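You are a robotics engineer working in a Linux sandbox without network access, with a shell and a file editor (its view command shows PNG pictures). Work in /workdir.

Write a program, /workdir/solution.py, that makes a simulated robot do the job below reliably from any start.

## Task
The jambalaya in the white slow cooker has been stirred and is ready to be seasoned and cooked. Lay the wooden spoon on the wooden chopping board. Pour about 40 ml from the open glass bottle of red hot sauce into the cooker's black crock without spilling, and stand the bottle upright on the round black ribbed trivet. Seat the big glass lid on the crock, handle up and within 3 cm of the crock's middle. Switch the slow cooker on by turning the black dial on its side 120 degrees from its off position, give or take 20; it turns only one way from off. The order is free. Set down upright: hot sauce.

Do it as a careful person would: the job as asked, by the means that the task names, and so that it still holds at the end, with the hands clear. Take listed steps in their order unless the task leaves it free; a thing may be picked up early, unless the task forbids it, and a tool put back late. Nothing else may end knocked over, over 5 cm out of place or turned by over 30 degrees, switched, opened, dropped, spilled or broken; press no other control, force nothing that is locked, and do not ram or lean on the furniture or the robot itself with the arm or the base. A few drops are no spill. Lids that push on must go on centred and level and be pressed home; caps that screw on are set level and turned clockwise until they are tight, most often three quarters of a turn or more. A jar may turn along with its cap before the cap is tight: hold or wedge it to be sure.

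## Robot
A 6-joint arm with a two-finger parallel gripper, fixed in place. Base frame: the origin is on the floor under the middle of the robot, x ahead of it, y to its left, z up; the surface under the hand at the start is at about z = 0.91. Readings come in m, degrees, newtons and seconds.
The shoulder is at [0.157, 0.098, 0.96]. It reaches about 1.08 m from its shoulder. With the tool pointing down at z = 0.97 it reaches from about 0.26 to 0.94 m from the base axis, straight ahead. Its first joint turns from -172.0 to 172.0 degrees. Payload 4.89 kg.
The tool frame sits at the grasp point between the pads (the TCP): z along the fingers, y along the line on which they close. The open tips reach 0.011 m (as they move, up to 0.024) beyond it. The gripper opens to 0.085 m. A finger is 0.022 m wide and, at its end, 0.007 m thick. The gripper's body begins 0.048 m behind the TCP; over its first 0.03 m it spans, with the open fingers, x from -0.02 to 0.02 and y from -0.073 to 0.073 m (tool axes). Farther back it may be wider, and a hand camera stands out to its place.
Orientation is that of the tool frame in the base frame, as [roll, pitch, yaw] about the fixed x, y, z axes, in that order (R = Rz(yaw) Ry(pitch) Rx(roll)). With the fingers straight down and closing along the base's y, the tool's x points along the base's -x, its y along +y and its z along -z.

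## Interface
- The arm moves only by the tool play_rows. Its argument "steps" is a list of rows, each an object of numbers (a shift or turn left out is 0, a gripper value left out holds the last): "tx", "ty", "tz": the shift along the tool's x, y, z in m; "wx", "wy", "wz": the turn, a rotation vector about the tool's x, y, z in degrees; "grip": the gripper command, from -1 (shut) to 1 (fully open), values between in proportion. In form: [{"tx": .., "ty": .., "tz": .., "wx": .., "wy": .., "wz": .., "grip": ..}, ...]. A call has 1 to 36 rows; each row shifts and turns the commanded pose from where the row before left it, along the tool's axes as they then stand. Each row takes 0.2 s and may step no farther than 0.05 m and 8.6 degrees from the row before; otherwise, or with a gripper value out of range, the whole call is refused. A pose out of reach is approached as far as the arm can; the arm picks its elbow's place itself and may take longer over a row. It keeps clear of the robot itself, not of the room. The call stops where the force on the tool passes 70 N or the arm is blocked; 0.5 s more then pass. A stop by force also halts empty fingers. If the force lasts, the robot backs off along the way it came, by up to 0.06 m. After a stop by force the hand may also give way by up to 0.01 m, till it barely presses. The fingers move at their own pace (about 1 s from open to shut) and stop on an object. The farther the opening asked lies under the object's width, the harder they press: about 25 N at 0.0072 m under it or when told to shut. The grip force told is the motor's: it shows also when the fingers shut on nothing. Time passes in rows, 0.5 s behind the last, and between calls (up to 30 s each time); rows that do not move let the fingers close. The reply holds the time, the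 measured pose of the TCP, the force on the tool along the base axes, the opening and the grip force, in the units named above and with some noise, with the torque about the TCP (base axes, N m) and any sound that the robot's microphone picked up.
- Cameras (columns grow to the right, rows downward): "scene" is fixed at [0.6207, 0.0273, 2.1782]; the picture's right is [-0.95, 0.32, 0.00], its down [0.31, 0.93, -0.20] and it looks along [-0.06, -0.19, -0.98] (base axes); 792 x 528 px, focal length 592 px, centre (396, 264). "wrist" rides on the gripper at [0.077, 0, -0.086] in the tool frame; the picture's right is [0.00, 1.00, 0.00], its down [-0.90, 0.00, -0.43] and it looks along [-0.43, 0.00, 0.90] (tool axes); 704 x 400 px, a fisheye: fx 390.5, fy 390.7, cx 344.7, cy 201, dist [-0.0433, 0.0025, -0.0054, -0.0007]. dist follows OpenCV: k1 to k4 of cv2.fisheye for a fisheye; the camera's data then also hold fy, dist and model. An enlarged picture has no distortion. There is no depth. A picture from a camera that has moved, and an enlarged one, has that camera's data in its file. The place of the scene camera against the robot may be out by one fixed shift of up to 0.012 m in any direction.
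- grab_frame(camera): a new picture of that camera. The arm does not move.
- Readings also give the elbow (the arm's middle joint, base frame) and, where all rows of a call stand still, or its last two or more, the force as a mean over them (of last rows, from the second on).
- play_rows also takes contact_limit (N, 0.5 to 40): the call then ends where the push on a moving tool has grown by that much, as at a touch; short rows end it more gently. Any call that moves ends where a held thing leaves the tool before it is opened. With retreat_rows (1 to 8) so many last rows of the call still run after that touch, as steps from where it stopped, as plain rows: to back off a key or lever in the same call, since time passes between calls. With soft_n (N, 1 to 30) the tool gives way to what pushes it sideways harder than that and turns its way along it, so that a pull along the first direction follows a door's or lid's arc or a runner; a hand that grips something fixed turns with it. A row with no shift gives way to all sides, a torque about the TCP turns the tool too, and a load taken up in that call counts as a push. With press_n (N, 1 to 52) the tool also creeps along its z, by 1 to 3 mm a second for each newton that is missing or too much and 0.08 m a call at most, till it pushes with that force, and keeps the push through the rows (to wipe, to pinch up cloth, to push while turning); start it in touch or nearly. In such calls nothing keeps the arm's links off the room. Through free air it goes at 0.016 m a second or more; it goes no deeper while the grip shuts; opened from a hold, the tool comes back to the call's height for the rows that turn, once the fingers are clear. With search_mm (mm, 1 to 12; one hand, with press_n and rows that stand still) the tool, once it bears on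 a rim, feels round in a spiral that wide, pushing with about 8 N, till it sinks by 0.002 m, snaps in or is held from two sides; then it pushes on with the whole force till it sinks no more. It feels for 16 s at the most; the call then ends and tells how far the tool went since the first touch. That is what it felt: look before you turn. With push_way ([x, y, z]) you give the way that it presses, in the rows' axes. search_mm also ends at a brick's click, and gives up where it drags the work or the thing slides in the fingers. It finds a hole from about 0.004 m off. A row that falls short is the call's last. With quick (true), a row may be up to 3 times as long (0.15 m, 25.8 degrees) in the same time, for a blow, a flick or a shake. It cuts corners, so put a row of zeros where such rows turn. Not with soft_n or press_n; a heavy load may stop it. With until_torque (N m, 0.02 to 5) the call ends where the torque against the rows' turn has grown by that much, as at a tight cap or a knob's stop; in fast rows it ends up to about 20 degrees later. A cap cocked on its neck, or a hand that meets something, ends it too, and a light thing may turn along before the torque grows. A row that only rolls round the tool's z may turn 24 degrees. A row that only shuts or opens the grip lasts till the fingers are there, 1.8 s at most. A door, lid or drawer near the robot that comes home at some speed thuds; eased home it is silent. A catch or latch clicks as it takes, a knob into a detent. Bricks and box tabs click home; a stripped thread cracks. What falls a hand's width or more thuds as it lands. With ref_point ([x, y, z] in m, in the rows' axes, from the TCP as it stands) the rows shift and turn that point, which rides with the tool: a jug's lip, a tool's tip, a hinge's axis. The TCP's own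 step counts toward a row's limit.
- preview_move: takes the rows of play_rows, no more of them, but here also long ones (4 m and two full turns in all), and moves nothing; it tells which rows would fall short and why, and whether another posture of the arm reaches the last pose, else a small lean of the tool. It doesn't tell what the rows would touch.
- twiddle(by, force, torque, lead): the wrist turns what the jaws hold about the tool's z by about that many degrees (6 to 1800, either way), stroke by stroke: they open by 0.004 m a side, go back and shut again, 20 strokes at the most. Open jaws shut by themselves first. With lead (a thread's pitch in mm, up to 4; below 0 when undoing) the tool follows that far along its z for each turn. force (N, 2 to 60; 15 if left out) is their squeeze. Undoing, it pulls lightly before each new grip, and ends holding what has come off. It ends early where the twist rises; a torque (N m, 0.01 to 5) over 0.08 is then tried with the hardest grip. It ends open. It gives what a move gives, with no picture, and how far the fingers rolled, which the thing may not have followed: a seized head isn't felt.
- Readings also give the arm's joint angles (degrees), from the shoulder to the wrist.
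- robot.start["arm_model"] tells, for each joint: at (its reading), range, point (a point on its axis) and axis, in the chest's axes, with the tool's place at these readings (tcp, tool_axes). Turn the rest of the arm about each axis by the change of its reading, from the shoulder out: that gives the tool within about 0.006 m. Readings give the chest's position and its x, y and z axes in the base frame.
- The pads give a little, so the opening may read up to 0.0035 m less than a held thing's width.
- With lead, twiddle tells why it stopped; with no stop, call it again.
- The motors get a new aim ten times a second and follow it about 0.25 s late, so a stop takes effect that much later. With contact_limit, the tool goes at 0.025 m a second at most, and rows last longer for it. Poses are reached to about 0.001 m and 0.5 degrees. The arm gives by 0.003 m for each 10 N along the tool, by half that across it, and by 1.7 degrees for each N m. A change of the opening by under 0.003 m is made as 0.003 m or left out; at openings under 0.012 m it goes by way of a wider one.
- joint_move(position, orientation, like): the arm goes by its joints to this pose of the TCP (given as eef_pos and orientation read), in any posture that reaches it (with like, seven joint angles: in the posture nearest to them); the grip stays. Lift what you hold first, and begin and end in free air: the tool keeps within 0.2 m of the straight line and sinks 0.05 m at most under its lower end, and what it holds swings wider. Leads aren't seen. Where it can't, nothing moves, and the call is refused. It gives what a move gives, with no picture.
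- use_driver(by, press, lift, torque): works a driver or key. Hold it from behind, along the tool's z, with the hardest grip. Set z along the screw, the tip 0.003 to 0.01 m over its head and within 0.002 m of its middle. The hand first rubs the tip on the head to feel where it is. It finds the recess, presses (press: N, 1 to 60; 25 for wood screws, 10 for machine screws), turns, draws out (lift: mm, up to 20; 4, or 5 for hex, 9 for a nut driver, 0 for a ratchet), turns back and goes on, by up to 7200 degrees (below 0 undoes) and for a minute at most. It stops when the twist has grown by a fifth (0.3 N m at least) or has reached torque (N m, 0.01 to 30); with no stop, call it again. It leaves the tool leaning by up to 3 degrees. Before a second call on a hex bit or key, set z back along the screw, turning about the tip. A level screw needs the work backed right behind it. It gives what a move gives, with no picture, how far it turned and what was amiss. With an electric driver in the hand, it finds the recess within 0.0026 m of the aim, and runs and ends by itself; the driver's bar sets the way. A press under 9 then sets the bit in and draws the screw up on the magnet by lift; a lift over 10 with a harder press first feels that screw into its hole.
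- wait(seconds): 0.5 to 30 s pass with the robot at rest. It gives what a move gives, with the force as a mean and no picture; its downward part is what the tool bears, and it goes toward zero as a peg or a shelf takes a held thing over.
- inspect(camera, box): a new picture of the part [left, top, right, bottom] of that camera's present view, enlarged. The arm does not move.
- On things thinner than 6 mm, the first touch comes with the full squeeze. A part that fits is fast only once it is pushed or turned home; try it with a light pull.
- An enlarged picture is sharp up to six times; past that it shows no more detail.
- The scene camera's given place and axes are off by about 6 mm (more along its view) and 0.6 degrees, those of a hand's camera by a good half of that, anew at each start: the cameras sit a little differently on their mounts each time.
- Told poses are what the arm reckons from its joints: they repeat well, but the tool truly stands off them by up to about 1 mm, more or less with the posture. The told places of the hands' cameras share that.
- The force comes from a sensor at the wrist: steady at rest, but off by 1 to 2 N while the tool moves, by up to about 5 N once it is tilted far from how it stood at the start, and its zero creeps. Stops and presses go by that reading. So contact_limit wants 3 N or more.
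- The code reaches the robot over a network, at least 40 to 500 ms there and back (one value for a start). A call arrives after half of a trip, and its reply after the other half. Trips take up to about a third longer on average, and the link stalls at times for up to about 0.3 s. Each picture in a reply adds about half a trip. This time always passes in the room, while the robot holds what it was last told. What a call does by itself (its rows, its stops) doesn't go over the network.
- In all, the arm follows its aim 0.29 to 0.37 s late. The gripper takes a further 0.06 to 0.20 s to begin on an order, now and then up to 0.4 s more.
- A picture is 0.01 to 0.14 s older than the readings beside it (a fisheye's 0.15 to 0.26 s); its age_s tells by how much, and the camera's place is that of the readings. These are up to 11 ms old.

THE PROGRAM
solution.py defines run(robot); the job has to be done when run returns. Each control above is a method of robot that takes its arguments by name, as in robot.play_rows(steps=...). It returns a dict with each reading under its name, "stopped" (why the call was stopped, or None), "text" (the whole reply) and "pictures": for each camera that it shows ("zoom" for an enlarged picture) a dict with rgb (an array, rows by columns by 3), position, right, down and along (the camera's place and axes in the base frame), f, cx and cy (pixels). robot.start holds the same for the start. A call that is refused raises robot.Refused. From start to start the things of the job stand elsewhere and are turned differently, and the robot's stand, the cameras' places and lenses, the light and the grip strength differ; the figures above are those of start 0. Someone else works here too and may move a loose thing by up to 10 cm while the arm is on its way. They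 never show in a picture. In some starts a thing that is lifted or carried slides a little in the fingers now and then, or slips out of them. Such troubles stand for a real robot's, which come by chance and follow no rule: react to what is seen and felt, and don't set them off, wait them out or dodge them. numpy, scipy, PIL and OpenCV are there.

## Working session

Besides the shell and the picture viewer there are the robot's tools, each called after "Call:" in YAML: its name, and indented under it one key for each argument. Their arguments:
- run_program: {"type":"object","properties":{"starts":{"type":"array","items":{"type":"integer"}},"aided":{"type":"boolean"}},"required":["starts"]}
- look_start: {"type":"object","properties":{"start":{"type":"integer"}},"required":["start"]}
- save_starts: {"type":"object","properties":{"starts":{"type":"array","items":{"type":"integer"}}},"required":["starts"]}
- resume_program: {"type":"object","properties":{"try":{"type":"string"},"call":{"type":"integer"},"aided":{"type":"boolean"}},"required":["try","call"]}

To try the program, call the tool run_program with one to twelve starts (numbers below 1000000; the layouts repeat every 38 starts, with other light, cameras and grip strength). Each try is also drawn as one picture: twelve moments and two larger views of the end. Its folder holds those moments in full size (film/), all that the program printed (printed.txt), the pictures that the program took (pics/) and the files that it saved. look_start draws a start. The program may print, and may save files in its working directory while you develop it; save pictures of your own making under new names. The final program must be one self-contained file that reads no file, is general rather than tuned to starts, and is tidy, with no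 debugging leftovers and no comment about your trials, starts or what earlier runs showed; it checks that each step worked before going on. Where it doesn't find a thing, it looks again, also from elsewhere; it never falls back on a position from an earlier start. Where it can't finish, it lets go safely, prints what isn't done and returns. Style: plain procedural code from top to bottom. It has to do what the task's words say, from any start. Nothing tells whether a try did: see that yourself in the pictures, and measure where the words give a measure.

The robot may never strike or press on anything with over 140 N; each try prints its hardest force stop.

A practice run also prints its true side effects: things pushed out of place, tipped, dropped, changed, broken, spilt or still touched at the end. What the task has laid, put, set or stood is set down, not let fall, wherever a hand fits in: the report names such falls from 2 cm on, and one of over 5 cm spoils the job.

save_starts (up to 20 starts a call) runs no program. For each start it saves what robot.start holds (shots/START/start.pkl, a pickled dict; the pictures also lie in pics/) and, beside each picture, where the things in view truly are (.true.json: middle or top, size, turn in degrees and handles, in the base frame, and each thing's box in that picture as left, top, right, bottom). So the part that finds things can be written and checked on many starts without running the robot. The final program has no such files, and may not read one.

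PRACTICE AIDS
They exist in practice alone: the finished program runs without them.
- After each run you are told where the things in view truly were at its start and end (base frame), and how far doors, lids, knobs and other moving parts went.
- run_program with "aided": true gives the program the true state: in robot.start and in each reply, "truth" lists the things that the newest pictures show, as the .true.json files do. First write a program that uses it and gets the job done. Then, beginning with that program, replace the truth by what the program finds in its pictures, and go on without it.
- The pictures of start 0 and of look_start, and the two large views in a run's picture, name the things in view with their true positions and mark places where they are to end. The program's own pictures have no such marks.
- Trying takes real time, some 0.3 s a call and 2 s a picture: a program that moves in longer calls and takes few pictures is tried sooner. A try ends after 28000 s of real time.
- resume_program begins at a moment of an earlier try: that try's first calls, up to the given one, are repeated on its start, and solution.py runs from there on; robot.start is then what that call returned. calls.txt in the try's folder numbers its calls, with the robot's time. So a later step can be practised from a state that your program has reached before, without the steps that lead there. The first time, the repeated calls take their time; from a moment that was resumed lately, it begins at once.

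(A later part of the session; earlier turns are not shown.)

Call:
run_program:
  starts: [15,19,20,21,23,24,25,35]
  aided: true

```text
start 15: the program ran to its end; ended at 334 s after 156 calls; force stops 0; side effects: none; picture: runs/020_start15/film.png
truly, at the start (base frame, m): bamboo spoon middle [0.78, -0.2, 1.113], turned 165.0 degrees; chopping board top [0.5, -0.59, 0.92], turned -93.0 degrees; hot sauce bottle middle [0.485, -0.354, 1.001], turned -106.0 degrees; stoneware crock middle [0.8, -0.2, 1.043], turned 161.0 degrees; trivet top [0.479, -0.121, 0.928], turned -92.0 degrees; glass lid middle [0.455, 0.218, 0.949], turned -9.0 degrees; crock rim top [0.8, -0.2, 1.097], turned -90.0 degrees; heat dial middle [0.843, -0.074, 0.978], turned to 0.0 degrees (shut 0.0, open 180.0)
truly, at the end (base frame, m): bamboo spoon middle [0.5, -0.58, 0.925], turned 89.0 degrees; chopping board top [0.5, -0.59, 0.92], turned -93.0 degrees; hot sauce bottle middle [0.483, -0.11, 1.019], turned -81.0 degrees; stoneware crock middle [0.801, -0.2, 1.043], turned 160.0 degrees; trivet top [0.479, -0.121, 0.928], turned -92.0 degrees; glass lid middle [0.804, -0.198, 1.136], turned -16.0 degrees; crock rim top [0.801, -0.2, 1.097], turned -91.0 degrees; slow cooker middle [0.801, -0.2, 0.998], turned 160.0 degrees
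truly, parts that move: heat dial turns from 0 (shut) to 180 (open) degrees: 0 at the start, 0 to 123.3 on the way, 120 at the end; top island drawer unit drawer slides from 0 (shut) to 475 (open) mm: 0 at the start, 0 to 0 on the way, 0 at the end; kitchen timer's dial turns from 0 (shut) to 355 (open) degrees: 0 at the start, 0 to 0 on the way, 0 at the end; second island drawer unit drawer slides from 0 (shut) to 475 (open) mm: 0 at the start, 0 to 0 on the way, 0 at the end
rr along -2.1 side 1.6
49 took bottle width 0.0452 force 39.4 mount [1.55  0.45  0.855] 0.60
52 spot crock (hold bottle) off 0.008 0.68 0.68 0.60 seen 0.89 err along -6.4 side 4.3 yaw -1.4
      tip 63.5
57 sauce 129.7 tilt 63.2 true tilt 63
      tip 85.2
      tip 73.0
63 sauce 102.2 tilt 73.3 true tilt 73
      tip 86.2
      tip 75.4
69 sauce 102.4 tilt 75.5 true tilt 76
      tip 73.0
73 sauce 96.4 tilt 73.1 true tilt 73
      tip 86.7
      tip 76.5
79 sauce 92.4 tilt 76.8 true tilt 77
      tip 0.0
83 spot trivet (hold bottle) off 0.013 0.71 0.70 0.69 seen 1.00 err along 12.3 side 2.9
   .. call 84 lower<put<season tcp [ 0.48  -0.114  1.012] stopped in row 18: the force on the tool changed by as much as was ask [-0.4, 0.4, 3.5] 0.0452
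87 spot trivet (hold bottle) off 0.002 0.63 0.63 0.17 seen 0.51 err along 9.9 side 3.5
90 put t= 197.7
93 spot bottle (hold None) off 0.002 0.59 0.07 0.05 seen 1.00 err along -1.1 side -0.6
93 spot trivet (hold None) off 0.009 0.67 0.32 0.19 seen 1.00 err along 1.4 side 2.8
96 spot crock (hold None) off 0.001 0.80 0.80 0.80 seen 1.00 err along 0.6 side 2.6 yaw -0.7
99 spot lid (hold None) off 0.004 0.55 0.37 0.16 seen 1.00 err along 3.2 side 5.7
   handle 14 true 171.0
102 spot lid (hold None) off 0.006 0.66 0.20 0.18 seen 0.93 err along 0.8 side 5.6
106 spot lid (hold None) off 0.001 0.63 0.23 0.17 seen 0.92 err along 1.1 side 5.3
109 spot lid (hold None) off 0.002 0.57 0.24 0.22 seen 0.92 err along 2.8 side 5.0
   !! call 111 t=234.7 play_rows set_opening<take<cover lid MOVED [0.455 0.218 0.949] -> [0.457 0.224 0.949] yaw -9.0 13.0 tilt 0 held False False tcp [0.455 0.224 0.976] [0.455 0.224 0.976] dist 0.028 0.028
113 took lid width 0.0124 force 39.7 mount [ 1.091  1.297 -1.44 ] 0.68
   .. call 115 lower<put<cover tcp [ 0.802 -0.198  1.165] stopped in row 17: the force on the tool changed by as much as was ask [-1.8, 0.2, -5.5] 0.0124
118 spot crock (hold lid) off 0.012 0.45 0.43 0.22 seen 0.36 err along 8.7 side 11.1 yaw -0.7
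121 put t= 261.7
124 spot crock (hold None) off 0.002 0.67 0.67 0.67 seen 0.99 err along 2.2 side 2.9 yaw -2.1
124 spot lid (hold None) off 0.006 1.00 0.20 0.16 seen 1.00 err along 3.5 side 2.2
127 spot crock (hold None) off 0.002 0.66 0.66 0.66 seen 0.99 err along 0.7 side 3.0 yaw -6.8
      dial reach (35, 10)
   pointer -6.0 true 0.0
      dial reach (35, 10)
   .. call 141 heard click
   .. call 149 heard click
      dial reach (35, 10)
   pointer 124.0 true 120.0
Done. 37 ml were poured.

start 19: the program ran to its end; ended at 346 s after 164 calls; force stops 0; side effects: none; picture: runs/020_start19/film.png
truly, at the start (base frame, m): bamboo spoon middle [0.73, -0.15, 1.113], turned 165.0 degrees; chopping board top [0.45, -0.54, 0.92], turned -93.0 degrees; hot sauce bottle middle [0.49, -0.293, 1.001], turned -20.0 degrees; stoneware crock middle [0.75, -0.15, 1.043], turned 161.0 degrees; trivet top [0.393, -0.117, 0.928], turned -44.0 degrees; glass lid middle [0.412, 0.321, 0.949], turned 149.0 degrees; crock rim top [0.75, -0.15, 1.097], turned -90.0 degrees; heat dial middle [0.794, -0.024, 0.978], turned to 0.0 degrees (shut 0.0, open 180.0)
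truly, at the end (base frame, m): bamboo spoon middle [0.46, -0.544, 0.925], turned 91.0 degrees; chopping board top [0.45, -0.54, 0.92], turned -93.0 degrees; hot sauce bottle middle [0.397, -0.11, 1.019], turned -3.0 degrees; stoneware crock middle [0.75, -0.15, 1.043], turned 161.0 degrees; glass lid middle [0.754, -0.15, 1.136], turned 168.0 degrees; crock rim top [0.75, -0.15, 1.097], turned -90.0 degrees; heat dial middle [0.794, -0.024, 0.978], turned to 120.2 degrees (shut 0.0, open 180.0); slow cooker middle [0.75, -0.15, 0.998], turned 161.0 degrees
truly, parts that move: heat dial turns from 0 (shut) to 180 (open) degrees: 0 at the start, 0 to 120.2 on the way, 120.2 at the end; kitchen timer's dial turns from 0 (shut) to 355 (open) degrees: 0 at the start, 0 to 0 on the way, 0 at the end; top island drawer unit drawer slides from 0 (shut) to 475 (open) mm: 0 at the start, 0 to 0 on the way, 0 at the end; second island drawer unit drawer slides from 0 (shut) to 475 (open) mm: 0 at the start, 0 to 0 on the way, 0 at the end
 0.17 seen 1.00 err along -2.1 side 1.9
45 spot bottle (hold None) off 0.001 0.53 0.36 0.18 seen 0.85 err along -0.9 side 2.8
49 took bottle width 0.0444 force 29.2 mount [-1.047  0.313  1.01 ] 0.75
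52 spot crock (hold bottle) off 0.009 0.59 0.58 0.57 seen 0.95 err along 10.4 side 2.3 yaw -51.1
      tip 63.5
57 sauce 111.9 tilt 63.7 true tilt 64
      tip 70.0
61 sauce 112.4 tilt 69.9 true tilt 70
      tip 86.8
      tip 76.7
67 sauce 99.1 tilt 77.0 true tilt 77
      tip 73.9
71 sauce 95.2 tilt 73.7 true tilt 74
      tip 88.8
      tip 80.1
77 sauce 79.0 tilt 80.4 true tilt 80
      tip 77.9
81 sauce 78.4 tilt 77.7 true tilt 78
      tip 89.3
      tip 81.0
87 sauce 68.8 tilt 81.0 true tilt 81
      tip 0.0
91 spot trivet (hold bottle) off 0.005 0.74 0.72 0.21 seen 1.00 err along 5.6 side 2.0
   .. call 92 lower<put<season tcp [ 0.392 -0.115  1.011] stopped in row 17: the force on the tool changed by as much as was ask [2.0, 1.0, 2.6] 0.0444
95 spot trivet (hold bottle) off 0.007 0.57 0.29 0.24 seen 0.50 err along 12.3 side 1.0
98 put t= 207.5
101 spot bottle (hold None) off 0.002 0.68 0.00 0.00 seen 1.00 err along -4.3 side 2.1
101 spot trivet (hold None) off 0.012 0.74 0.73 0.26 seen 1.00 err along 1.4 side 2.1
104 spot crock (hold None) off 0.001 0.82 0.82 0.82 seen 0.98 err along 2.2 side 1.0 yaw 6.4
107 spot lid (hold None) off 0.003 0.59 0.23 0.21 seen 1.00 err along -0.8 side 2.3
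   handle 138 true 149.0
110 spot lid (hold None) off 0.002 0.67 0.19 0.16 seen 0.91 err along -0.8 side -0.4
114 spot lid (hold None) off 0.001 0.64 0.16 0.16 seen 0.91 err along -0.3 side -0.7
117 spot lid (hold None) off 0.001 0.61 0.21 0.21 seen 0.91 err along 0.1 side -1.5
121 took lid width 0.0123 force 29.9 mount [-1.138  0.305  0.671] 0.76
   .. call 123 lower<put<cover tcp [ 0.752 -0.15   1.163] stopped in row 17: the force on the tool changed by as much as was ask [0.2, 0.0, -1.8] 0.0123
126 spot crock (hold lid) off 0.015 0.43 0.43 0.27 seen 0.45 err along 17.2 side 0.5 yaw 36.5
129 put t= 271.6
132 spot crock (hold None) off 0.0 0.74 0.74 0.74 seen 0.98 err along 2.4 side 1.3 yaw 6.4
132 spot lid (hold None) off 0.005 0.98 0.20 0.14 seen 1.00 err along 3.6 side 1.1
135 spot crock (hold None) off 0.0 0.76 0.76 0.74 seen 0.98 err along 1.9 side 1.3 yaw 6.7
      dial reach (35, 0)
   pointer -4.0 true 0.0
      dial reach (35, 0)
   .. call 149 heard click
   .. call 157 heard click
      dial reach (35, 0)
   pointer 122.0 true 120.2
Done. 44 ml were poured.

start 20: the program ran to its end; ended at 436 s after 209 calls; force stops 0; side effects: none; picture: runs/020_start20/film.png
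truly, at the start (base frame, m): bamboo spoon middle [0.78, -0.25, 1.113], turned 165.0 degrees; chopping board top [0.5, -0.64, 0.92], turned -93.0 degrees; hot sauce bottle middle [0.484, -0.384, 1.001], turned 56.0 degrees; stoneware crock middle [0.8, -0.25, 1.043], turned 161.0 degrees; trivet top [0.44, -0.098, 0.928], turned 168.0 degrees; glass lid middle [0.457, 0.239, 0.949], turned -15.0 degrees; crock rim top [0.8, -0.25, 1.097], turned -90.0 degrees; heat dial middle [0.843, -0.124, 0.978], turned to 0.0 degrees (shut 0.0, open 180.0); trivet middle [0.44, -0.098, 0.919], turned 168.0 degrees
truly, at the end (base frame, m): bamboo spoon middle [0.492, -0.618, 0.925], turned 90.0 degrees; chopping board top [0.5, -0.64, 0.92], turned -93.0 degrees; hot sauce bottle middle [0.44, -0.094, 1.019], turned 120.0 degrees; stoneware crock middle [0.8, -0.25, 1.043], turned 161.0 degrees; trivet top [0.44, -0.098, 0.928], turned 168.0 degrees; glass lid middle [0.802, -0.25, 1.136], turned -18.0 degrees; heat dial middle [0.843, -0.124, 0.978], turned to 120.3 degrees (shut 0.0, open 180.0); slow cooker middle [0.8, -0.25, 0.998], turned 161.0 degrees
truly, parts that move: heat dial turns from 0 (shut) to 180 (open) degrees: 0 at the start, 0 to 122.1 on the way, 120.3 at the end; kitchen timer's dial turns from 0 (shut) to 355 (open) degrees: 0 at the start, 0 to 0 on the way, 0 at the end; top island drawer unit drawer slides from 0 (shut) to 475 (open) mm: 0 at the start, 0 to 0 on the way, 0 at the end; second island drawer unit drawer slides from 0 (shut) to 475 (open) mm: 0 at the start, 0 to 0 on the way, 0 at the end
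0.001 0.90 0.49 0.23 seen 1.00 err along -0.8 side 1.3
97 spot bottle (hold None) off 0.002 0.88 0.53 0.22 seen 1.00 err along 1.6 side 0.7
100 spot bottle (hold None) off 0.001 0.81 0.66 0.25 seen 0.85 err along 0.1 side 0.9
104 took bottle width 0.0455 force 37.3 mount [ 1.073 -3.408 -5.967] 0.68
107 spot crock (hold bottle) off 0.002 0.71 0.71 0.61 seen 0.96 err along -0.1 side 2.3 yaw -2.1
      tip 63.5
112 sauce 107.6 tilt 63.5 true tilt 63
      tip 71.5
116 sauce 109.7 tilt 71.6 true tilt 71
      tip 87.1
      tip 77.2
122 sauce 93.5 tilt 77.1 true tilt 77
      tip 75.1
126 sauce 91.7 tilt 75.2 true tilt 75
      tip 89.0
      tip 80.5
132 sauce 69.8 tilt 80.6 true tilt 80
      tip 0.0
136 spot trivet (hold bottle) off 0.013 0.72 0.72 0.72 seen 1.00 err along 5.6 side 3.2
   .. call 137 lower<put<season tcp [ 0.438 -0.095  1.013] stopped in row 17: the force on the tool changed by as much as was ask [1.8, -0.9, -1.8] 0.0444
140 spot trivet (hold bottle) off 0.011 0.51 0.50 0.13 seen 0.50 err along 16.1 side 1.7
143 put t= 297.1
146 spot bottle (hold None) off 0.005 0.68 0.09 0.01 seen 1.00 err along -2.4 side 2.1
146 spot trivet (hold None) off 0.015 0.71 0.70 0.18 seen 1.00 err along 1.4 side 1.9
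149 spot crock (hold None) off 0.002 0.77 0.77 0.77 seen 0.98 err along 0.1 side 1.5 yaw -3.1
152 spot lid (hold None) off 0.018 0.42 0.20 0.19 seen 1.00 err along -5.0 side 8.1
   handle 150 true 165.0
155 spot lid (hold None) off 0.007 0.57 0.19 0.16 seen 0.92 err along -4.1 side 0.9
159 spot lid (hold None) off 0.0 0.52 0.18 0.17 seen 0.92 err along -4.0 side 1.2
162 spot lid (hold None) off 0.004 0.47 0.23 0.22 seen 0.92 err along -0.9 side -0.6
166 took lid width 0.0123 force 37.8 mount [ 1.073 -3.408 -5.967] 0.68
   .. call 168 lower<put<cover tcp [ 0.798 -0.249  1.168] stopped in row 18: the force on the tool changed by as much as was ask [-2.7, -0.2, -5.9] 0.0123
171 spot crock (hold lid) off 0.005 0.41 0.39 0.39 seen 0.38 err along 3.8 side 5.5 yaw -12.5
174 put t= 362.7
177 spot crock (hold None) off 0.001 0.66 0.65 0.65 seen 0.98 err along 0.5 side 1.9 yaw 6.7
177 spot lid (hold None) off 0.005 0.99 0.22 0.18 seen 1.00 err along 3.5 side 1.8
180 spot crock (hold None) off 0.001 0.67 0.67 0.26 seen 0.98 err along 1.3 side 1.8 yaw -2.4
      dial reach (30, 0)
   pointer -6.0 true 0.0
      dial reach (35, 10)
   .. call 194 heard click
   .. call 202 heard click
      dial reach (35, 10)
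   pointer 122.0 true 120.3
Done. 40 ml were poured.

start 21: the program ran to its end; ended at 338 s after 174 calls; force stops 0; side effects: none; picture: runs/020_start21/film.png
truly, at the start (base frame, m): bamboo spoon middle [0.73, -0.25, 1.113], turned 165.0 degrees; chopping board top [0.45, -0.64, 0.92], turned -93.0 degrees; hot sauce bottle middle [0.454, -0.393, 1.001], turned -158.0 degrees; stoneware crock middle [0.75, -0.25, 1.043], turned 161.0 degrees; trivet top [0.418, -0.244, 0.928], turned 8.0 degrees; glass lid middle [0.409, 0.157, 0.949], turned -79.0 degrees; crock rim top [0.75, -0.25, 1.097], turned -90.0 degrees; heat dial middle [0.793, -0.124, 0.978], turned to 0.0 degrees (shut 0.0, open 180.0); trivet middle [0.418, -0.244, 0.919], turned 8.0 degrees
truly, at the end (base frame, m): bamboo spoon middle [0.452, -0.643, 0.925], turned 90.0 degrees; chopping board top [0.45, -0.64, 0.92], turned -93.0 degrees; hot sauce bottle middle [0.417, -0.244, 1.019], turned -148.0 degrees; stoneware crock middle [0.749, -0.25, 1.043], turned 162.0 degrees; trivet top [0.418, -0.244, 0.928], turned 8.0 degrees; glass lid middle [0.748, -0.25, 1.136], turned 160.0 degrees; crock rim top [0.749, -0.25, 1.097], turned -89.0 degrees; heat dial middle [0.791, -0.123, 0.978], turned to 119.7 degrees (shut 0.0, open 180.0); slow cooker middle [0.749, -0.25, 0.998], turned 162.0 degrees
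truly, parts that move: heat dial turns from 0 (shut) to 180 (open) degrees: 0 at the start, 0 to 119.7 on the way, 119.7 at the end; kitchen timer's dial turns from 0 (shut) to 355 (open) degrees: 0 at the start, 0 to 0 on the way, 0 at the end; top island drawer unit drawer slides from 0 (shut) to 475 (open) mm: 0 at the start, 0 to 0 on the way, 0 at the end; second island drawer unit drawer slides from 0 (shut) to 475 (open) mm: 0 at the start, 0 to 0 on the way, 0 at the end
nged by as much as was ask [1.0, 1.2, 0.2] 0.0451
81 spot trivet (hold bottle) off 0.019 0.42 0.25 0.17 seen 0.59 err along 15.5 side -1.9
84 put t= 169.8
87 spot bottle (hold None) off 0.001 0.86 0.06 -0.02 seen 1.00 err along -3.3 side -2.0
87 spot trivet (hold None) off 0.014 0.68 0.67 0.17 seen 1.00 err along -0.5 side -3.8
90 spot crock (hold None) off 0.002 0.74 0.74 0.74 seen 0.99 err along 0.4 side -2.4 yaw -4.2
93 spot lid (hold None) off 0.005 0.71 0.18 0.17 seen 1.00 err along 2.5 side -3.1
   handle 104 true 101.0
96 spot lid (hold None) off 0.002 0.74 0.15 0.14 seen 0.91 err along 1.5 side -1.8
100 spot lid (hold None) off 0.002 0.72 0.16 0.15 seen 0.90 err along 2.8 side -2.8
103 spot lid (hold None) off 0.003 0.72 0.22 0.20 seen 0.89 err along 4.2 side -2.6
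107 took lid width 0.0123 force 26.0 mount [ 0.867 -5.513  3.227] 0.69
   !! call 107 t=208.5 travel<put<cover lid SLID in hand [0.062 0.004 0.2  ] tilt 0 foot [0.91, 0.988]
   .. call 107 travel<put<cover tcp [0.411 0.158 1.186] stopped in row 7: the held thing left the tool; the commanded pose is  [-0.2, -0.3, 0.1] 0.0
the lid slipped
114 spot crock (hold None) off 0.001 0.75 0.74 0.74 seen 0.99 err along 0.9 side -2.2 yaw 6.6
117 spot lid (hold None) off 0.008 0.74 0.18 0.15 seen 1.00 err along 2.2 side -3.0
   handle 104 true 103.0
120 spot lid (hold None) off 0.001 0.77 0.16 0.14 seen 0.91 err along 1.7 side -2.0
124 spot lid (hold None) off 0.001 0.75 0.17 0.15 seen 0.90 err along 3.1 side -2.3
127 spot lid (hold None) off 0.002 0.71 0.21 0.19 seen 0.89 err along 3.9 side -2.9
131 took lid width 0.0123 force 25.8 mount [ 0.867 -5.513  3.227] 0.69
   !! call 132 t=259.2 travel<put<cover lid SLID in hand [0.002 0.    0.005] tilt 3 foot [1.146, 1.237]
   .. call 133 lower<put<cover tcp [ 0.75  -0.252  1.17 ] stopped in row 17: the force on the tool changed by as much as was ask [0.4, 0.9, -2.8] 0.0123
136 spot crock (hold lid) off 0.01 0.46 0.44 0.20 seen 0.31 err along 5.7 side 6.4 yaw -11.7
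139 put t= 270.7
142 spot crock (hold None) off 0.001 0.65 0.64 0.64 seen 0.99 err along 2.0 side -2.3 yaw 6.1
142 spot lid (hold None) off 0.003 0.97 0.18 0.16 seen 1.00 err along 5.5 side -1.3
145 spot crock (hold None) off 0.001 0.65 0.64 0.23 seen 0.99 err along 1.4 side -2.7 yaw 6.6
      dial reach (30, -10)
   pointer -6.0 true 0.0
      dial reach (30, -10)
   .. call 159 heard click
   .. call 168 heard click
      dial reach (30, -10)
   pointer 120.0 true 119.7
Done. 43 ml were poured.

start 23: the program ran to its end; ended at 319 s after 162 calls; force stops 0; side effects: none; picture: runs/020_start23/film.png
truly, at the start (base frame, m): bamboo spoon middle [0.73, -0.25, 1.113], turned 165.0 degrees; chopping board top [0.45, -0.64, 0.92], turned -93.0 degrees; hot sauce bottle middle [0.372, -0.388, 1.001], turned -30.0 degrees; stoneware crock middle [0.75, -0.25, 1.043], turned 161.0 degrees; trivet top [0.39, -0.189, 0.928], turned 94.0 degrees; glass lid middle [0.407, 0.089, 0.949], turned -93.0 degrees; crock rim top [0.75, -0.25, 1.097], turned -90.0 degrees; heat dial middle [0.794, -0.124, 0.978], turned to 0.0 degrees (shut 0.0, open 180.0)
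truly, at the end (base frame, m): bamboo spoon middle [0.456, -0.642, 0.925], turned 91.0 degrees; chopping board top [0.45, -0.64, 0.92], turned -93.0 degrees; hot sauce bottle middle [0.391, -0.189, 1.019], turned -28.0 degrees; stoneware crock middle [0.75, -0.25, 1.043], turned 161.0 degrees; trivet top [0.39, -0.189, 0.928], turned 94.0 degrees; glass lid middle [0.751, -0.25, 1.136], turned 160.0 degrees; crock rim top [0.75, -0.25, 1.097], turned -90.0 degrees; heat dial middle [0.793, -0.123, 0.978], turned to 119.7 degrees (shut 0.0, open 180.0); slow cooker middle [0.75, -0.25, 0.998], turned 161.0 degrees
truly, parts that move: heat dial turns from 0 (shut) to 180 (open) degrees: 0 at the start, 0 to 119.7 on the way, 119.7 at the end; kitchen timer's dial turns from 0 (shut) to 355 (open) degrees: 0 at the start, 0 to 0 on the way, 0 at the end; top island drawer unit drawer slides from 0 (shut) to 475 (open) mm: 0 at the start, 0 to 0 on the way, 0 at the end; second island drawer unit drawer slides from 0 (shut) to 475 (open) mm: 0 at the start, 0 to 0 on the way, 0 at the end
 0.001 0.60 0.20 0.17 seen 0.81 err along 1.9 side -0.5
49 took bottle width 0.0455 force 27.3 mount [-3.565 -0.707 -0.783] 0.67
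52 spot crock (hold bottle) off 0.011 0.65 0.62 0.56 seen 0.96 err along 12.1 side 0.3 yaw 0.3
      tip 63.5
57 sauce 95.6 tilt 63.4 true tilt 64
      tip 74.7
61 sauce 95.9 tilt 74.8 true tilt 75
      tip 88.5
      tip 79.6
67 sauce 67.0 tilt 79.7 true tilt 80
      tip 89.4
      tip 81.3
73 sauce 58.9 tilt 81.5 true tilt 82
      tip 89.7
      tip 81.7
79 sauce 59.2 tilt 81.7 true tilt 82
      tip 90.0
      tip 82.2
85 sauce 52.8 tilt 82.3 true tilt 82
      tip 0.0
   !! call 86 t=178.0 travel<find<season bottle SLID in hand [0.    0.    0.004] tilt 32 foot [1.028, 1.216]
89 spot trivet (hold bottle) off 0.016 0.72 0.71 0.17 seen 1.00 err along 2.6 side -1.4
   .. call 90 lower<put<season tcp [ 0.389 -0.191  1.014] stopped in row 16: the force on the tool changed by as much as was ask [-2.4, 1.8, 3.1] 0.0455
93 spot trivet (hold bottle) off 0.012 0.53 0.52 0.09 seen 0.49 err along 14.9 side 0.9
96 put t= 194.5
99 spot bottle (hold None) off 0.002 0.88 0.86 0.01 seen 1.00 err along -0.2 side 0.3
99 spot trivet (hold None) off 0.013 0.66 0.66 0.65 seen 1.00 err along 3.1 side 1.0
102 spot crock (hold None) off 0.001 0.77 0.77 0.76 seen 0.99 err along 2.4 side 0.5 yaw 6.7
105 spot lid (hold None) off 0.003 0.63 0.15 0.15 seen 1.00 err along 7.5 side 2.1
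   handle 82 true 87.0
108 spot lid (hold None) off 0.005 0.67 0.15 0.15 seen 0.91 err along 2.2 side 1.6
112 spot lid (hold None) off 0.002 0.68 0.17 0.16 seen 0.91 err along 3.8 side 2.0
115 spot lid (hold None) off 0.003 0.65 0.21 0.20 seen 0.90 err along 5.6 side 2.2
119 took lid width 0.0126 force 27.3 mount [-2.    -0.247 -1.55 ] 0.72
   .. call 121 lower<put<cover tcp [ 0.753 -0.25   1.163] stopped in row 18: the force on the tool changed by as much as was ask [1.0, 0.3, -4.3] 0.0126
124 spot crock (hold lid) off 0.007 0.45 0.42 0.24 seen 0.41 err along 7.9 side 5.5 yaw -4.1
127 put t= 251.9
130 spot crock (hold None) off 0.001 0.64 0.64 0.26 seen 0.98 err along 3.3 side 0.9 yaw 7.4
130 spot lid (hold None) off 0.003 0.98 0.18 0.14 seen 1.00 err along 4.8 side 1.0
133 spot crock (hold None) off 0.001 0.64 0.64 0.24 seen 0.99 err along 4.3 side 1.2 yaw -7.1
      dial reach (25, -10)
   pointer -2.0 true 0.0
      dial reach (30, -10)
   .. call 147 heard click
   .. call 156 heard click
      dial reach (30, -10)
   pointer 120.0 true 119.7
Done. 43 ml were poured.

start 24: the program ran to its end; ended at 350 s after 164 calls; force stops 0; side effects: none; picture: runs/020_start24/film.png
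truly, at the start (base frame, m): bamboo spoon middle [0.78, -0.25, 1.113], turned 165.0 degrees; chopping board top [0.5, -0.64, 0.92], turned -93.0 degrees; hot sauce bottle middle [0.44, -0.389, 1.001], turned 42.0 degrees; stoneware crock middle [0.8, -0.25, 1.043], turned 161.0 degrees; trivet top [0.451, -0.057, 0.928], turned -108.0 degrees; glass lid middle [0.482, 0.194, 0.949], turned -93.0 degrees; crock rim top [0.8, -0.25, 1.097], turned -90.0 degrees; heat dial middle [0.844, -0.124, 0.978], turned to 0.0 degrees (shut 0.0, open 180.0); trivet middle [0.451, -0.057, 0.919], turned -108.0 degrees
truly, at the end (base frame, m): bamboo spoon middle [0.504, -0.63, 0.925], turned 89.0 degrees; chopping board top [0.5, -0.64, 0.92], turned -93.0 degrees; hot sauce bottle middle [0.448, -0.056, 1.019], turned 67.0 degrees; stoneware crock middle [0.801, -0.25, 1.043], turned 160.0 degrees; trivet top [0.451, -0.057, 0.928], turned -108.0 degrees; glass lid middle [0.804, -0.25, 1.136], turned 161.0 degrees; crock rim top [0.801, -0.25, 1.097], turned -91.0 degrees; heat dial middle [0.846, -0.124, 0.978], turned to 120.2 degrees (shut 0.0, open 180.0); slow cooker middle [0.801, -0.25, 0.998], turned 160.0 degrees
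truly, parts that move: heat dial turns from 0 (shut) to 180 (open) degrees: 0 at the start, 0 to 125.3 on the way, 120.2 at the end; kitchen timer's dial turns from 0 (shut) to 355 (open) degrees: 0 at the start, 0 to 0 on the way, 0 at the end; top island drawer unit drawer slides from 0 (shut) to 475 (open) mm: 0 at the start, 0 to 0 on the way, 0 at the end; second island drawer unit drawer slides from 0 (shut) to 475 (open) mm: 0 at the start, 0 to 0 on the way, 0 at the end
02.5 tilt 73.1 true tilt 73
      tip 88.1
      tip 79.0
73 sauce 86.7 tilt 78.9 true tilt 79
      tip 76.5
77 sauce 85.6 tilt 76.6 true tilt 77
      tip 88.6
      tip 79.9
83 sauce 78.9 tilt 80.0 true tilt 80
      tip 77.9
87 sauce 80.5 tilt 77.9 true tilt 78
   !! call 87 t=184.7 tip<pour<season bottle SLID in hand [-0.001 -0.     0.004] tilt 1 foot [1.21, 1.394]
      tip 0.0
91 spot trivet (hold bottle) off 0.013 0.68 0.68 0.20 seen 1.00 err along 4.0 side 2.2
   .. call 92 lower<put<season tcp [ 0.448 -0.057  1.019] stopped in row 16: the force on the tool changed by as much as was ask [-1.4, 1.0, -1.8] 0.0444
95 spot trivet (hold bottle) off 0.004 0.55 0.54 0.13 seen 0.50 err along 7.1 side 2.9
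98 put t= 210.9
101 spot bottle (hold None) off 0.01 0.81 0.04 0.02 seen 1.00 err along -5.8 side -0.1
101 spot trivet (hold None) off 0.011 0.63 0.18 0.17 seen 1.00 err along -3.7 side 1.0
104 spot crock (hold None) off 0.003 0.79 0.79 0.79 seen 0.98 err along -1.4 side 0.1 yaw -2.8
107 spot lid (hold None) off 0.022 0.45 0.26 0.24 seen 1.00 err along -8.8 side -0.5
   handle 64 true 87.0
110 spot lid (hold None) off 0.013 0.66 0.20 0.14 seen 0.91 err along -3.1 side -3.8
114 spot lid (hold None) off 0.0 0.65 0.19 0.18 seen 0.91 err along -3.4 side -3.6
117 spot lid (hold None) off 0.001 0.62 0.22 0.21 seen 0.91 err along -2.9 side -3.0
   !! call 119 t=250.4 play_rows set_opening<take<cover lid MOVED [0.482 0.194 0.949] -> [0.486 0.194 0.949] yaw -93.0 -116.0 tilt 0 held False False tcp [0.484 0.189 0.976] [0.484 0.189 0.976] dist 0.027 0.028
121 took lid width 0.0124 force 30.4 mount [-0.59  -2.854 -2.003] 0.71
   !! call 121 t=262.7 travel<put<cover lid SLID in hand [0.002 0.    0.003] tilt 1 foot [1.179, 1.259]
   .. call 123 lower<put<cover tcp [ 0.798 -0.248  1.167] stopped in row 18: the force on the tool changed by as much as was ask [-0.2, -0.3, -2.9] 0.0124
126 spot crock (hold lid) off 0.019 0.47 0.44 0.19 seen 0.38 err along -20.2 side -0.9 yaw 49.0
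129 put t= 278.0
132 spot crock (hold None) off 0.001 0.71 0.71 0.70 seen 0.99 err along -1.1 side -0.4 yaw -4.0
132 spot lid (hold None) off 0.005 0.99 0.18 0.16 seen 1.00 err along 0.7 side -0.2
135 spot crock (hold None) off 0.001 0.71 0.71 0.25 seen 0.99 err along -1.2 side 0.2 yaw -4.5
      dial reach (30, 10)
   pointer -4.0 true 0.0
      dial reach (35, 10)
   .. call 149 heard click
   .. call 157 heard click
      dial reach (35, 10)
   pointer 124.0 true 120.2
Done. 39 ml were poured.

start 25: the program ran to its end; ended at 362 s after 150 calls; force stops 0; side effects: none; picture: runs/020_start25/film.png
truly, at the start (base frame, m): bamboo spoon middle [0.73, -0.2, 1.113], turned 165.0 degrees; chopping board top [0.45, -0.59, 0.92], turned -93.0 degrees; hot sauce bottle middle [0.393, -0.35, 1.001], turned 94.0 degrees; stoneware crock middle [0.75, -0.2, 1.043], turned 161.0 degrees; trivet top [0.414, -0.095, 0.928], turned 103.0 degrees; glass lid middle [0.405, 0.203, 0.949], turned 179.0 degrees; crock rim top [0.75, -0.2, 1.097], turned -90.0 degrees; heat dial middle [0.793, -0.074, 0.978], turned to 0.0 degrees (shut 0.0, open 180.0)
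truly, at the end (base frame, m): bamboo spoon middle [0.455, -0.591, 0.925], turned 90.0 degrees; chopping board top [0.45, -0.59, 0.92], turned -93.0 degrees; hot sauce bottle middle [0.419, -0.09, 1.019], turned 117.0 degrees; stoneware crock middle [0.75, -0.2, 1.043], turned 161.0 degrees; glass lid middle [0.751, -0.2, 1.136], turned 164.0 degrees; crock rim top [0.75, -0.2, 1.097], turned -90.0 degrees; heat dial middle [0.794, -0.074, 0.978], turned to 120.9 degrees (shut 0.0, open 180.0); slow cooker middle [0.75, -0.2, 0.998], turned 161.0 degrees
truly, parts that move: heat dial turns from 0 (shut) to 180 (open) degrees: 0 at the start, 0 to 121.3 on the way, 120.9 at the end; kitchen timer's dial turns from 0 (shut) to 355 (open) degrees: 0 at the start, 0 to 0 on the way, 0 at the end; top island drawer unit drawer slides from 0 (shut) to 475 (open) mm: 0 at the start, 0 to 0 on the way, 0 at the end; second island drawer unit drawer slides from 0 (shut) to 475 (open) mm: 0 at the start, 0 to 0 on the way, 0 at the end
4
45 spot bottle (hold None) off 0.001 0.88 0.26 0.25 seen 0.85 err along 1.5 side 1.7
49 took bottle width 0.0448 force 37.1 mount [ 3.44   1.845 -0.9  ] 0.66
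52 spot crock (hold bottle) off 0.015 0.57 0.56 0.54 seen 0.95 err along -6.2 side 9.9 yaw 35.3
      tip 63.5
57 sauce 133.1 tilt 63.6 true tilt 64
      tip 60.0
61 sauce 132.3 tilt 59.9 true tilt 60
      tip 84.9
      tip 72.2
67 sauce 109.8 tilt 72.2 true tilt 72
      tip 86.3
      tip 75.8
73 sauce 94.2 tilt 75.6 true tilt 76
      tip 0.0
77 spot trivet (hold bottle) off 0.013 0.67 0.67 0.16 seen 1.00 err along 9.0 side -0.7
   .. call 78 lower<put<season tcp [ 0.417 -0.093  1.012] stopped in row 17: the force on the tool changed by as much as was ask [0.6, 3.0, 0.7] 0.0448
81 spot trivet (hold bottle) off 0.009 0.53 0.16 0.15 seen 0.53 err along 15.9 side 5.7
84 put t= 205.9
87 spot bottle (hold None) off 0.002 0.72 0.10 -0.01 seen 1.00 err along 1.4 side 1.8
87 spot trivet (hold None) off 0.013 0.66 0.65 0.19 seen 1.00 err along 3.9 side 1.4
90 spot crock (hold None) off 0.002 0.77 0.76 0.76 seen 0.99 err along 1.8 side 0.7 yaw -4.1
93 spot lid (hold None) off 0.025 0.56 0.40 0.16 seen 1.00 err along 9.9 side 2.4
   handle 8 true 179.0
96 spot lid (hold None) off 0.007 0.60 0.19 0.15 seen 0.93 err along 1.4 side 5.1
100 spot lid (hold None) off 0.001 0.58 0.22 0.15 seen 0.92 err along 2.2 side 4.3
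103 spot lid (hold None) off 0.001 0.54 0.23 0.18 seen 0.92 err along 2.2 side 4.3
   !! call 105 t=251.1 play_rows set_opening<take<cover lid MOVED [0.405 0.203 0.949] -> [0.405 0.208 0.949] yaw 179.0 -172.0 tilt 0 held False False tcp [0.406 0.208 0.975] [0.406 0.208 0.976] dist 0.027 0.028
107 took lid width 0.0124 force 37.9 mount [ 2.918  1.595 -0.495] 0.70
   .. call 109 lower<put<cover tcp [ 0.751 -0.2    1.164] stopped in row 18: the force on the tool changed by as much as was ask [-1.4, -0.5, -3.9] 0.0124
112 spot crock (hold lid) off 0.001 0.44 0.42 0.42 seen 0.47 err along 2.8 side 0.0 yaw -11.6
115 put t= 281.2
118 spot crock (hold None) off 0.002 0.63 0.63 0.63 seen 1.00 err along 4.0 side 0.5 yaw -2.4
118 spot lid (hold None) off 0.005 0.99 0.17 0.17 seen 1.00 err along 6.2 side 0.4
121 spot crock (hold None) off 0.001 0.62 0.62 0.62 seen 0.99 err along 4.8 side 0.1 yaw -1.2
      dial reach (30, -10)
   pointer -6.0 true 0.0
      dial reach (35, 0)
   .. call 135 heard click
   .. call 143 heard click
      dial reach (35, 0)
   pointer 122.0 true 120.9
Done. 38 ml were poured.

start 35: the program ran to its end; ended at 283 s after 146 calls; force stops 0; side effects: none; picture: runs/020_start35/film.png
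truly, at the start (base frame, m): bamboo spoon middle [0.73, -0.3, 1.113], turned 165.0 degrees; chopping board top [0.45, -0.69, 0.92], turned -93.0 degrees; hot sauce bottle middle [0.447, -0.39, 1.001], turned -3.0 degrees; stoneware crock middle [0.75, -0.3, 1.043], turned 161.0 degrees; trivet top [0.368, -0.251, 0.928], turned 178.0 degrees; glass lid middle [0.436, 0.037, 0.949], turned -9.0 degrees; crock rim top [0.75, -0.3, 1.097], turned -90.0 degrees; heat dial middle [0.793, -0.174, 0.978], turned to 0.0 degrees (shut 0.0, open 180.0); trivet middle [0.368, -0.251, 0.919], turned 178.0 degrees
truly, at the end (base frame, m): bamboo spoon middle [0.453, -0.693, 0.925], turned 90.0 degrees; chopping board top [0.45, -0.69, 0.92], turned -93.0 degrees; hot sauce bottle middle [0.373, -0.245, 1.019], turned 4.0 degrees; stoneware crock middle [0.751, -0.3, 1.043], turned 160.0 degrees; trivet top [0.368, -0.251, 0.928], turned 178.0 degrees; glass lid middle [0.755, -0.3, 1.136], turned -24.0 degrees; crock rim top [0.751, -0.3, 1.097], turned -91.0 degrees; heat dial middle [0.795, -0.174, 0.978], turned to 120.2 degrees (shut 0.0, open 180.0); slow cooker middle [0.751, -0.3, 0.998], turned 160.0 degrees
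truly, parts that move: heat dial turns from 0 (shut) to 180 (open) degrees: 0 at the start, 0 to 122.3 on the way, 120.2 at the end; kitchen timer's dial turns from 0 (shut) to 355 (open) degrees: 0 at the start, 0 to 0 on the way, 0 at the end; top island drawer unit drawer slides from 0 (shut) to 475 (open) mm: 0 at the start, 0 to 0 on the way, 0 at the end; second island drawer unit drawer slides from 0 (shut) to 475 (open) mm: 0 at the start, 0 to 0 on the way, 0 at the end
.0 0.89 0.28 0.25 seen 1.00 err along -3.1 side 0.1
45 spot bottle (hold None) off 0.0 0.81 0.49 0.27 seen 0.85 err along -3.5 side 0.1
49 took bottle width 0.0448 force 26.5 mount [-1.1    1.1   -3.874] 0.65
52 spot crock (hold bottle) off 0.003 0.66 0.66 0.38 seen 0.94 err along -5.4 side -1.5 yaw 0.4
      tip 63.5
57 sauce 127.3 tilt 63.4 true tilt 63
      tip 85.4
      tip 73.6
63 sauce 106.3 tilt 74.1 true tilt 74
      tip 86.9
      tip 76.9
69 sauce 88.3 tilt 76.9 true tilt 77
      tip 0.0
73 spot trivet (hold bottle) off 0.004 0.70 0.69 0.20 seen 1.00 err along 4.7 side 2.5
   .. call 74 lower<put<season tcp [ 0.365 -0.248  1.011] stopped in row 18: the force on the tool changed by as much as was ask [0.7, 1.4, -0.1] 0.0448
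77 spot trivet (hold bottle) off 0.007 0.47 0.16 0.13 seen 0.50 err along 10.0 side 2.7
80 put t= 161.5
83 spot bottle (hold None) off 0.004 0.62 0.03 0.03 seen 1.00 err along -5.1 side 0.4
83 spot trivet (hold None) off 0.013 0.59 0.31 0.24 seen 1.00 err along -1.5 side 2.2
86 spot crock (hold None) off 0.002 0.75 0.75 0.75 seen 0.99 err along -1.6 side 1.5 yaw 1.4
89 spot lid (hold None) off 0.004 0.58 0.45 0.14 seen 1.00 err along 4.3 side 2.9
   handle 176 true 171.0
92 spot lid (hold None) off 0.003 0.60 0.17 0.15 seen 0.91 err along -5.5 side 6.0
96 spot lid (hold None) off 0.003 0.58 0.21 0.16 seen 0.91 err along -4.8 side 2.6
99 spot lid (hold None) off 0.005 0.53 0.20 0.18 seen 0.92 err along -2.4 side 1.5
   !! call 101 t=195.0 play_rows set_opening<take<cover lid MOVED [0.436 0.037 0.949] -> [0.437 0.043 0.949] yaw -9.0 -4.0 tilt 0 held False False tcp [0.432 0.044 0.976] [0.432 0.044 0.977] dist 0.029 0.029
103 took lid width 0.0126 force 26.6 mount [-2.     1.385 -2.441] 0.68
   .. call 105 lower<put<cover tcp [ 0.75  -0.298  1.164] stopped in row 18: the force on the tool changed by as much as was ask [-0.2, -0.2, -1.5] 0.0126
108 spot crock (hold lid) off 0.007 0.46 0.46 0.40 seen 0.46 err along 4.3 side 5.4 yaw -35.5
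111 put t= 219.3
114 spot crock (hold None) off 0.001 0.65 0.64 0.24 seen 0.98 err along -1.1 side 1.2 yaw 2.8
114 spot lid (hold None) off 0.007 0.97 0.21 0.14 seen 1.00 err along 1.2 side 1.2
117 spot crock (hold None) off 0.001 0.65 0.65 0.25 seen 0.98 err along -0.8 side 1.6 yaw 4.4
      dial reach (25, -10)
   pointer 0.0 true 0.0
      dial reach (30, -10)
   .. call 131 heard click
   .. call 139 heard click
      dial reach (30, -10)
   pointer 124.0 true 120.2
Done. 39 ml were poured.
```

```bash
cd /workdir; head -75 runs/020_start20/printed.txt | cut -c1-220; grep -h "sauce" runs/020_start21/printed.txt; grep -h "sauce\|SLID" runs/020_start24/printed.txt; grep -n "MOVED\|None 0\." runs/020*/printed.txt | cut -c1-220
```

```text
4 spot crock (hold None) off 0.009 0.69 0.69 0.69 seen 0.96 err along 1.2 side 1.7 yaw -0.8
7 spot board (hold None) off 0.009 0.64 0.33 0.32 seen 0.87 err along 1.4 side -8.2 yaw 3.1
10 spot spoon (hold None) off 0.019 0.88 0.64 0.50 seen 1.00 err along 2.2 side 1.7 yaw 0.0
13 spot spoon (hold None) off 0.004 0.87 0.68 0.62 seen 0.92 err along 6.5 side 0.9 yaw -0.0
17 spot spoon (hold None) off 0.0 0.83 0.66 0.64 seen 0.79 err along 6.5 side 1.0 yaw -0.0
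20 spot spoon (hold None) off 0.001 0.70 0.61 0.57 seen 0.57 err along 7.1 side 1.0 yaw -0.2
24 took spoon width 0.0255 force 38.0 mount [ 1.    -3.118 -5.632] 0.65
   !! call 24 t=53.4 travel<put<lay_spoon spoon SLID in hand [ 0.023 -0.002  0.09 ] tilt 0 foot [0.921, 0.928]
   .. call 24 heard thud
   .. call 24 travel<put<lay_spoon tcp [ 0.494 -0.628  1.029] stopped in row 35: the held thing left the tool; the commanded pose is [0.1, 0.4, 0.3] 0.0
the spoon slipped
31 spot crock (hold None) off 0.001 0.80 0.80 0.80 seen 0.98 err along 0.4 side 1.4 yaw -2.8
34 spot board (hold None) off 0.015 0.63 0.33 0.32 seen 0.88 err along -9.3 side 2.4 yaw 2.2
37 spot spoon (hold None) off None 0.14 0.12 0.09 seen 1.00 err along -147.4 side 326.4 yaw 134.4
40 spot spoon (hold None) off None 0.17 0.11 0.10 seen 0.99 err along -190.9 side 287.8 yaw 134.5
45 spot spoon (hold None) off 0.013 0.65 0.50 0.41 seen 1.00 err along -3.0 side -2.5 yaw -0.9
48 spot spoon (hold None) off 0.026 0.60 0.51 0.46 seen 0.87 err along 25.0 side -5.0 yaw -169.5
52 spot spoon (hold None) off 0.005 0.59 0.56 0.50 seen 0.76 err along 18.5 side -9.7 yaw -175.8
55 spot spoon (hold None) off 0.002 0.61 0.57 0.51 seen 0.62 err along 20.8 side -11.3 yaw -173.1
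   .. call 56 approach<take<lay_spoon tcp [ 0.491 -0.664  0.94 ] stopped in row 11: the force on the tool changed by as much as was ask [0.6, -0.7, 0.6] 0.0601
the fingers met the spoon too early
63 spot crock (hold None) off 0.003 0.80 0.80 0.80 seen 0.98 err along -0.5 side 2.9 yaw 3.0
66 spot spoon (hold None) off 0.03 0.74 0.56 0.42 seen 1.00 err along -2.6 side 5.1 yaw -1.3
66 spot board (hold None) off 0.014 0.61 0.32 0.32 seen 0.81 err along -4.7 side -6.6 yaw 3.0
69 spot bottle (hold None) off 0.028 0.85 0.23 0.12 seen 1.00 err along -1.4 side 1.2
72 spot bottle (hold None) off 0.001 0.76 0.36 0.36 seen 1.00 err along -0.4 side 0.7
76 spot bottle (hold None) off 0.0 0.77 0.38 0.26 seen 1.00 err along -0.8 side 1.0
79 spot bottle (hold None) off 0.001 0.65 0.54 0.43 seen 0.85 err along 0.9 side 1.2
the bottle slipped
   .. call 83 lower<put_back tcp [ 0.481 -0.384  1.051] stopped in row 8: the force on the tool changed by as much as was aske [3.1, -1.0, -2.4] 0.022
90 spot bottle (hold None) off 0.006 0.92 0.20 0.14 seen 1.00 err along -1.1 side 1.5
93 spot bottle (hold None) off 0.001 0.90 0.49 0.23 seen 1.00 err along -0.8 side 1.3
97 spot bottle (hold None) off 0.002 0.88 0.53 0.22 seen 1.00 err along 1.6 side 0.7
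100 spot bottle (hold None) off 0.001 0.81 0.66 0.25 seen 0.85 err along 0.1 side 0.9
104 took bottle width 0.0455 force 37.3 mount [ 1.073 -3.408 -5.967] 0.68
107 spot crock (hold bottle) off 0.002 0.71 0.71 0.61 seen 0.96 err along -0.1 side 2.3 yaw -2.1
      tip 63.5
112 sauce 107.6 tilt 63.5 true tilt 63
      tip 71.5
116 sauce 109.7 tilt 71.6 true tilt 71
      tip 87.1
      tip 77.2
122 sauce 93.5 tilt 77.1 true tilt 77
      tip 75.1
126 sauce 91.7 tilt 75.2 true tilt 75
      tip 89.0
      tip 80.5
132 sauce 69.8 tilt 80.6 true tilt 80
      tip 0.0
136 spot trivet (hold bottle) off 0.013 0.72 0.72 0.72 seen 1.00 err along 5.6 side 3.2
   .. call 137 lower<put<season tcp [ 0.438 -0.095  1.013] stopped in row 17: the force on the tool changed by as much as was ask [1.8, -0.9, -1.8] 0.0444
140 spot trivet (hold bottle) off 0.011 0.51 0.50 0.13 seen 0.50 err along 16.1 side 1.7
143 put t= 297.1
146 spot bottle (hold None) off 0.005 0.68 0.09 0.01 seen 1.00 err along -2.4 side 2.1
146 spot trivet (hold None) off 0.015 0.71 0.70 0.18 seen 1.00 err along 1.4 side 1.9
149 spot crock (hold None) off 0.002 0.77 0.77 0.77 seen 0.98 err along 0.1 side 1.5 yaw -3.1
152 spot lid (hold None) off 0.018 0.42 0.20 0.19 seen 1.00 err along -5.0 side 8.1
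   handle 150 true 165.0
155 spot lid (hold None) off 0.007 0.57 0.19 0.16 seen 0.92 err along -4.1 side 0.9
159 spot lid (hold None) off 0.0 0.52 0.18 0.17 seen 0.92 err along -4.0 side 1.2
162 spot lid (hold None) off 0.004 0.47 0.23 0.22 seen 0.92 err along -0.9 side -0.6
166 took lid width 0.0123 force 37.8 mount [ 1.073 -3.408 -5.967] 0.68
   .. call 168 lower<put<cover tcp [ 0.798 -0.249  1.168] stopped in row 18: the force on the tool changed by as much as was ask [-2.7, -0.2, -5.9] 0.0123
171 spot crock (hold lid) off 0.005 0.41 0.39 0.39 seen 0.38 err along 3.8 side 5.5 yaw -12.5
174 put t= 362.7
177 spot crock (hold None) off 0.001 0.66 0.65 0.65 seen 0.98 err along 0.5 side 1.9 yaw 6.7
177 spot lid (hold None) off 0.005 0.99 0.22 0.18 seen 1.00 err along 3.5 side 1.8
180 spot crock (hold None) off 0.001 0.67 0.67 0.26 seen 0.98 err along 1.3 side 1.8 yaw -2.4
      dial reach (30, 0)
   pointer -6.0 true 0.0
      dial reach (35, 10)
   .. call 194 heard click
   .. call 202 heard click
      dial reach (35, 10)
   pointer 122.0 true 120.3
57 sauce 110.3 tilt 63.1 true tilt 63
61 sauce 111.0 tilt 70.9 true tilt 71
67 sauce 91.9 tilt 77.3 true tilt 77
73 sauce 68.4 tilt 80.2 true tilt 80
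57 sauce 119.3 tilt 63.3 true tilt 63
   !! call 57 t=121.7 tip<pour<season bottle SLID in hand [ 0.005 -0.001  0.   ] tilt 86 foot [1.162, 1.233]
63 sauce 102.7 tilt 75.5 true tilt 76
67 sauce 102.5 tilt 73.1 true tilt 73
73 sauce 86.7 tilt 78.9 true tilt 79
77 sauce 85.6 tilt 76.6 true tilt 77
83 sauce 78.9 tilt 80.0 true tilt 80
87 sauce 80.5 tilt 77.9 true tilt 78
   !! call 87 t=184.7 tip<pour<season bottle SLID in hand [-0.001 -0.     0.004] tilt 1 foot [1.21, 1.394]
   !! call 121 t=262.7 travel<put<cover lid SLID in hand [0.002 0.    0.003] tilt 1 foot [1.179, 1.259]
runs/020_start15/printed.txt:44:   !! call 111 t=234.7 play_rows set_opening<take<cover lid MOVED [0.455 0.218 0.949] -> [0.457 0.224 0.949] yaw -9.0 13.0 tilt 0 held False False tcp [0.455 0.224 0.976] [0.455 0.224 0.97
runs/020_start20/printed.txt:14:37 spot spoon (hold None) off None 0.14 0.12 0.09 seen 1.00 err along -147.4 side 326.4 yaw 134.4
runs/020_start20/printed.txt:15:40 spot spoon (hold None) off None 0.17 0.11 0.10 seen 0.99 err along -190.9 side 287.8 yaw 134.5
runs/020_start24/printed.txt:50:   !! call 119 t=250.4 play_rows set_opening<take<cover lid MOVED [0.482 0.194 0.949] -> [0.486 0.194 0.949] yaw -93.0 -116.0 tilt 0 held False False tcp [0.484 0.189 0.976] [0.484 0.189 0
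runs/020_start25/printed.txt:41:   !! call 105 t=251.1 play_rows set_opening<take<cover lid MOVED [0.405 0.203 0.949] -> [0.405 0.208 0.949] yaw 179.0 -172.0 tilt 0 held False False tcp [0.406 0.208 0.975] [0.406 0.208 0
runs/020_start35/printed.txt:39:   !! call 101 t=195.0 play_rows set_opening<take<cover lid MOVED [0.436 0.037 0.949] -> [0.437 0.043 0.949] yaw -9.0 -4.0 tilt 0 held False False tcp [0.432 0.044 0.976] [0.432 0.044 0.97
```

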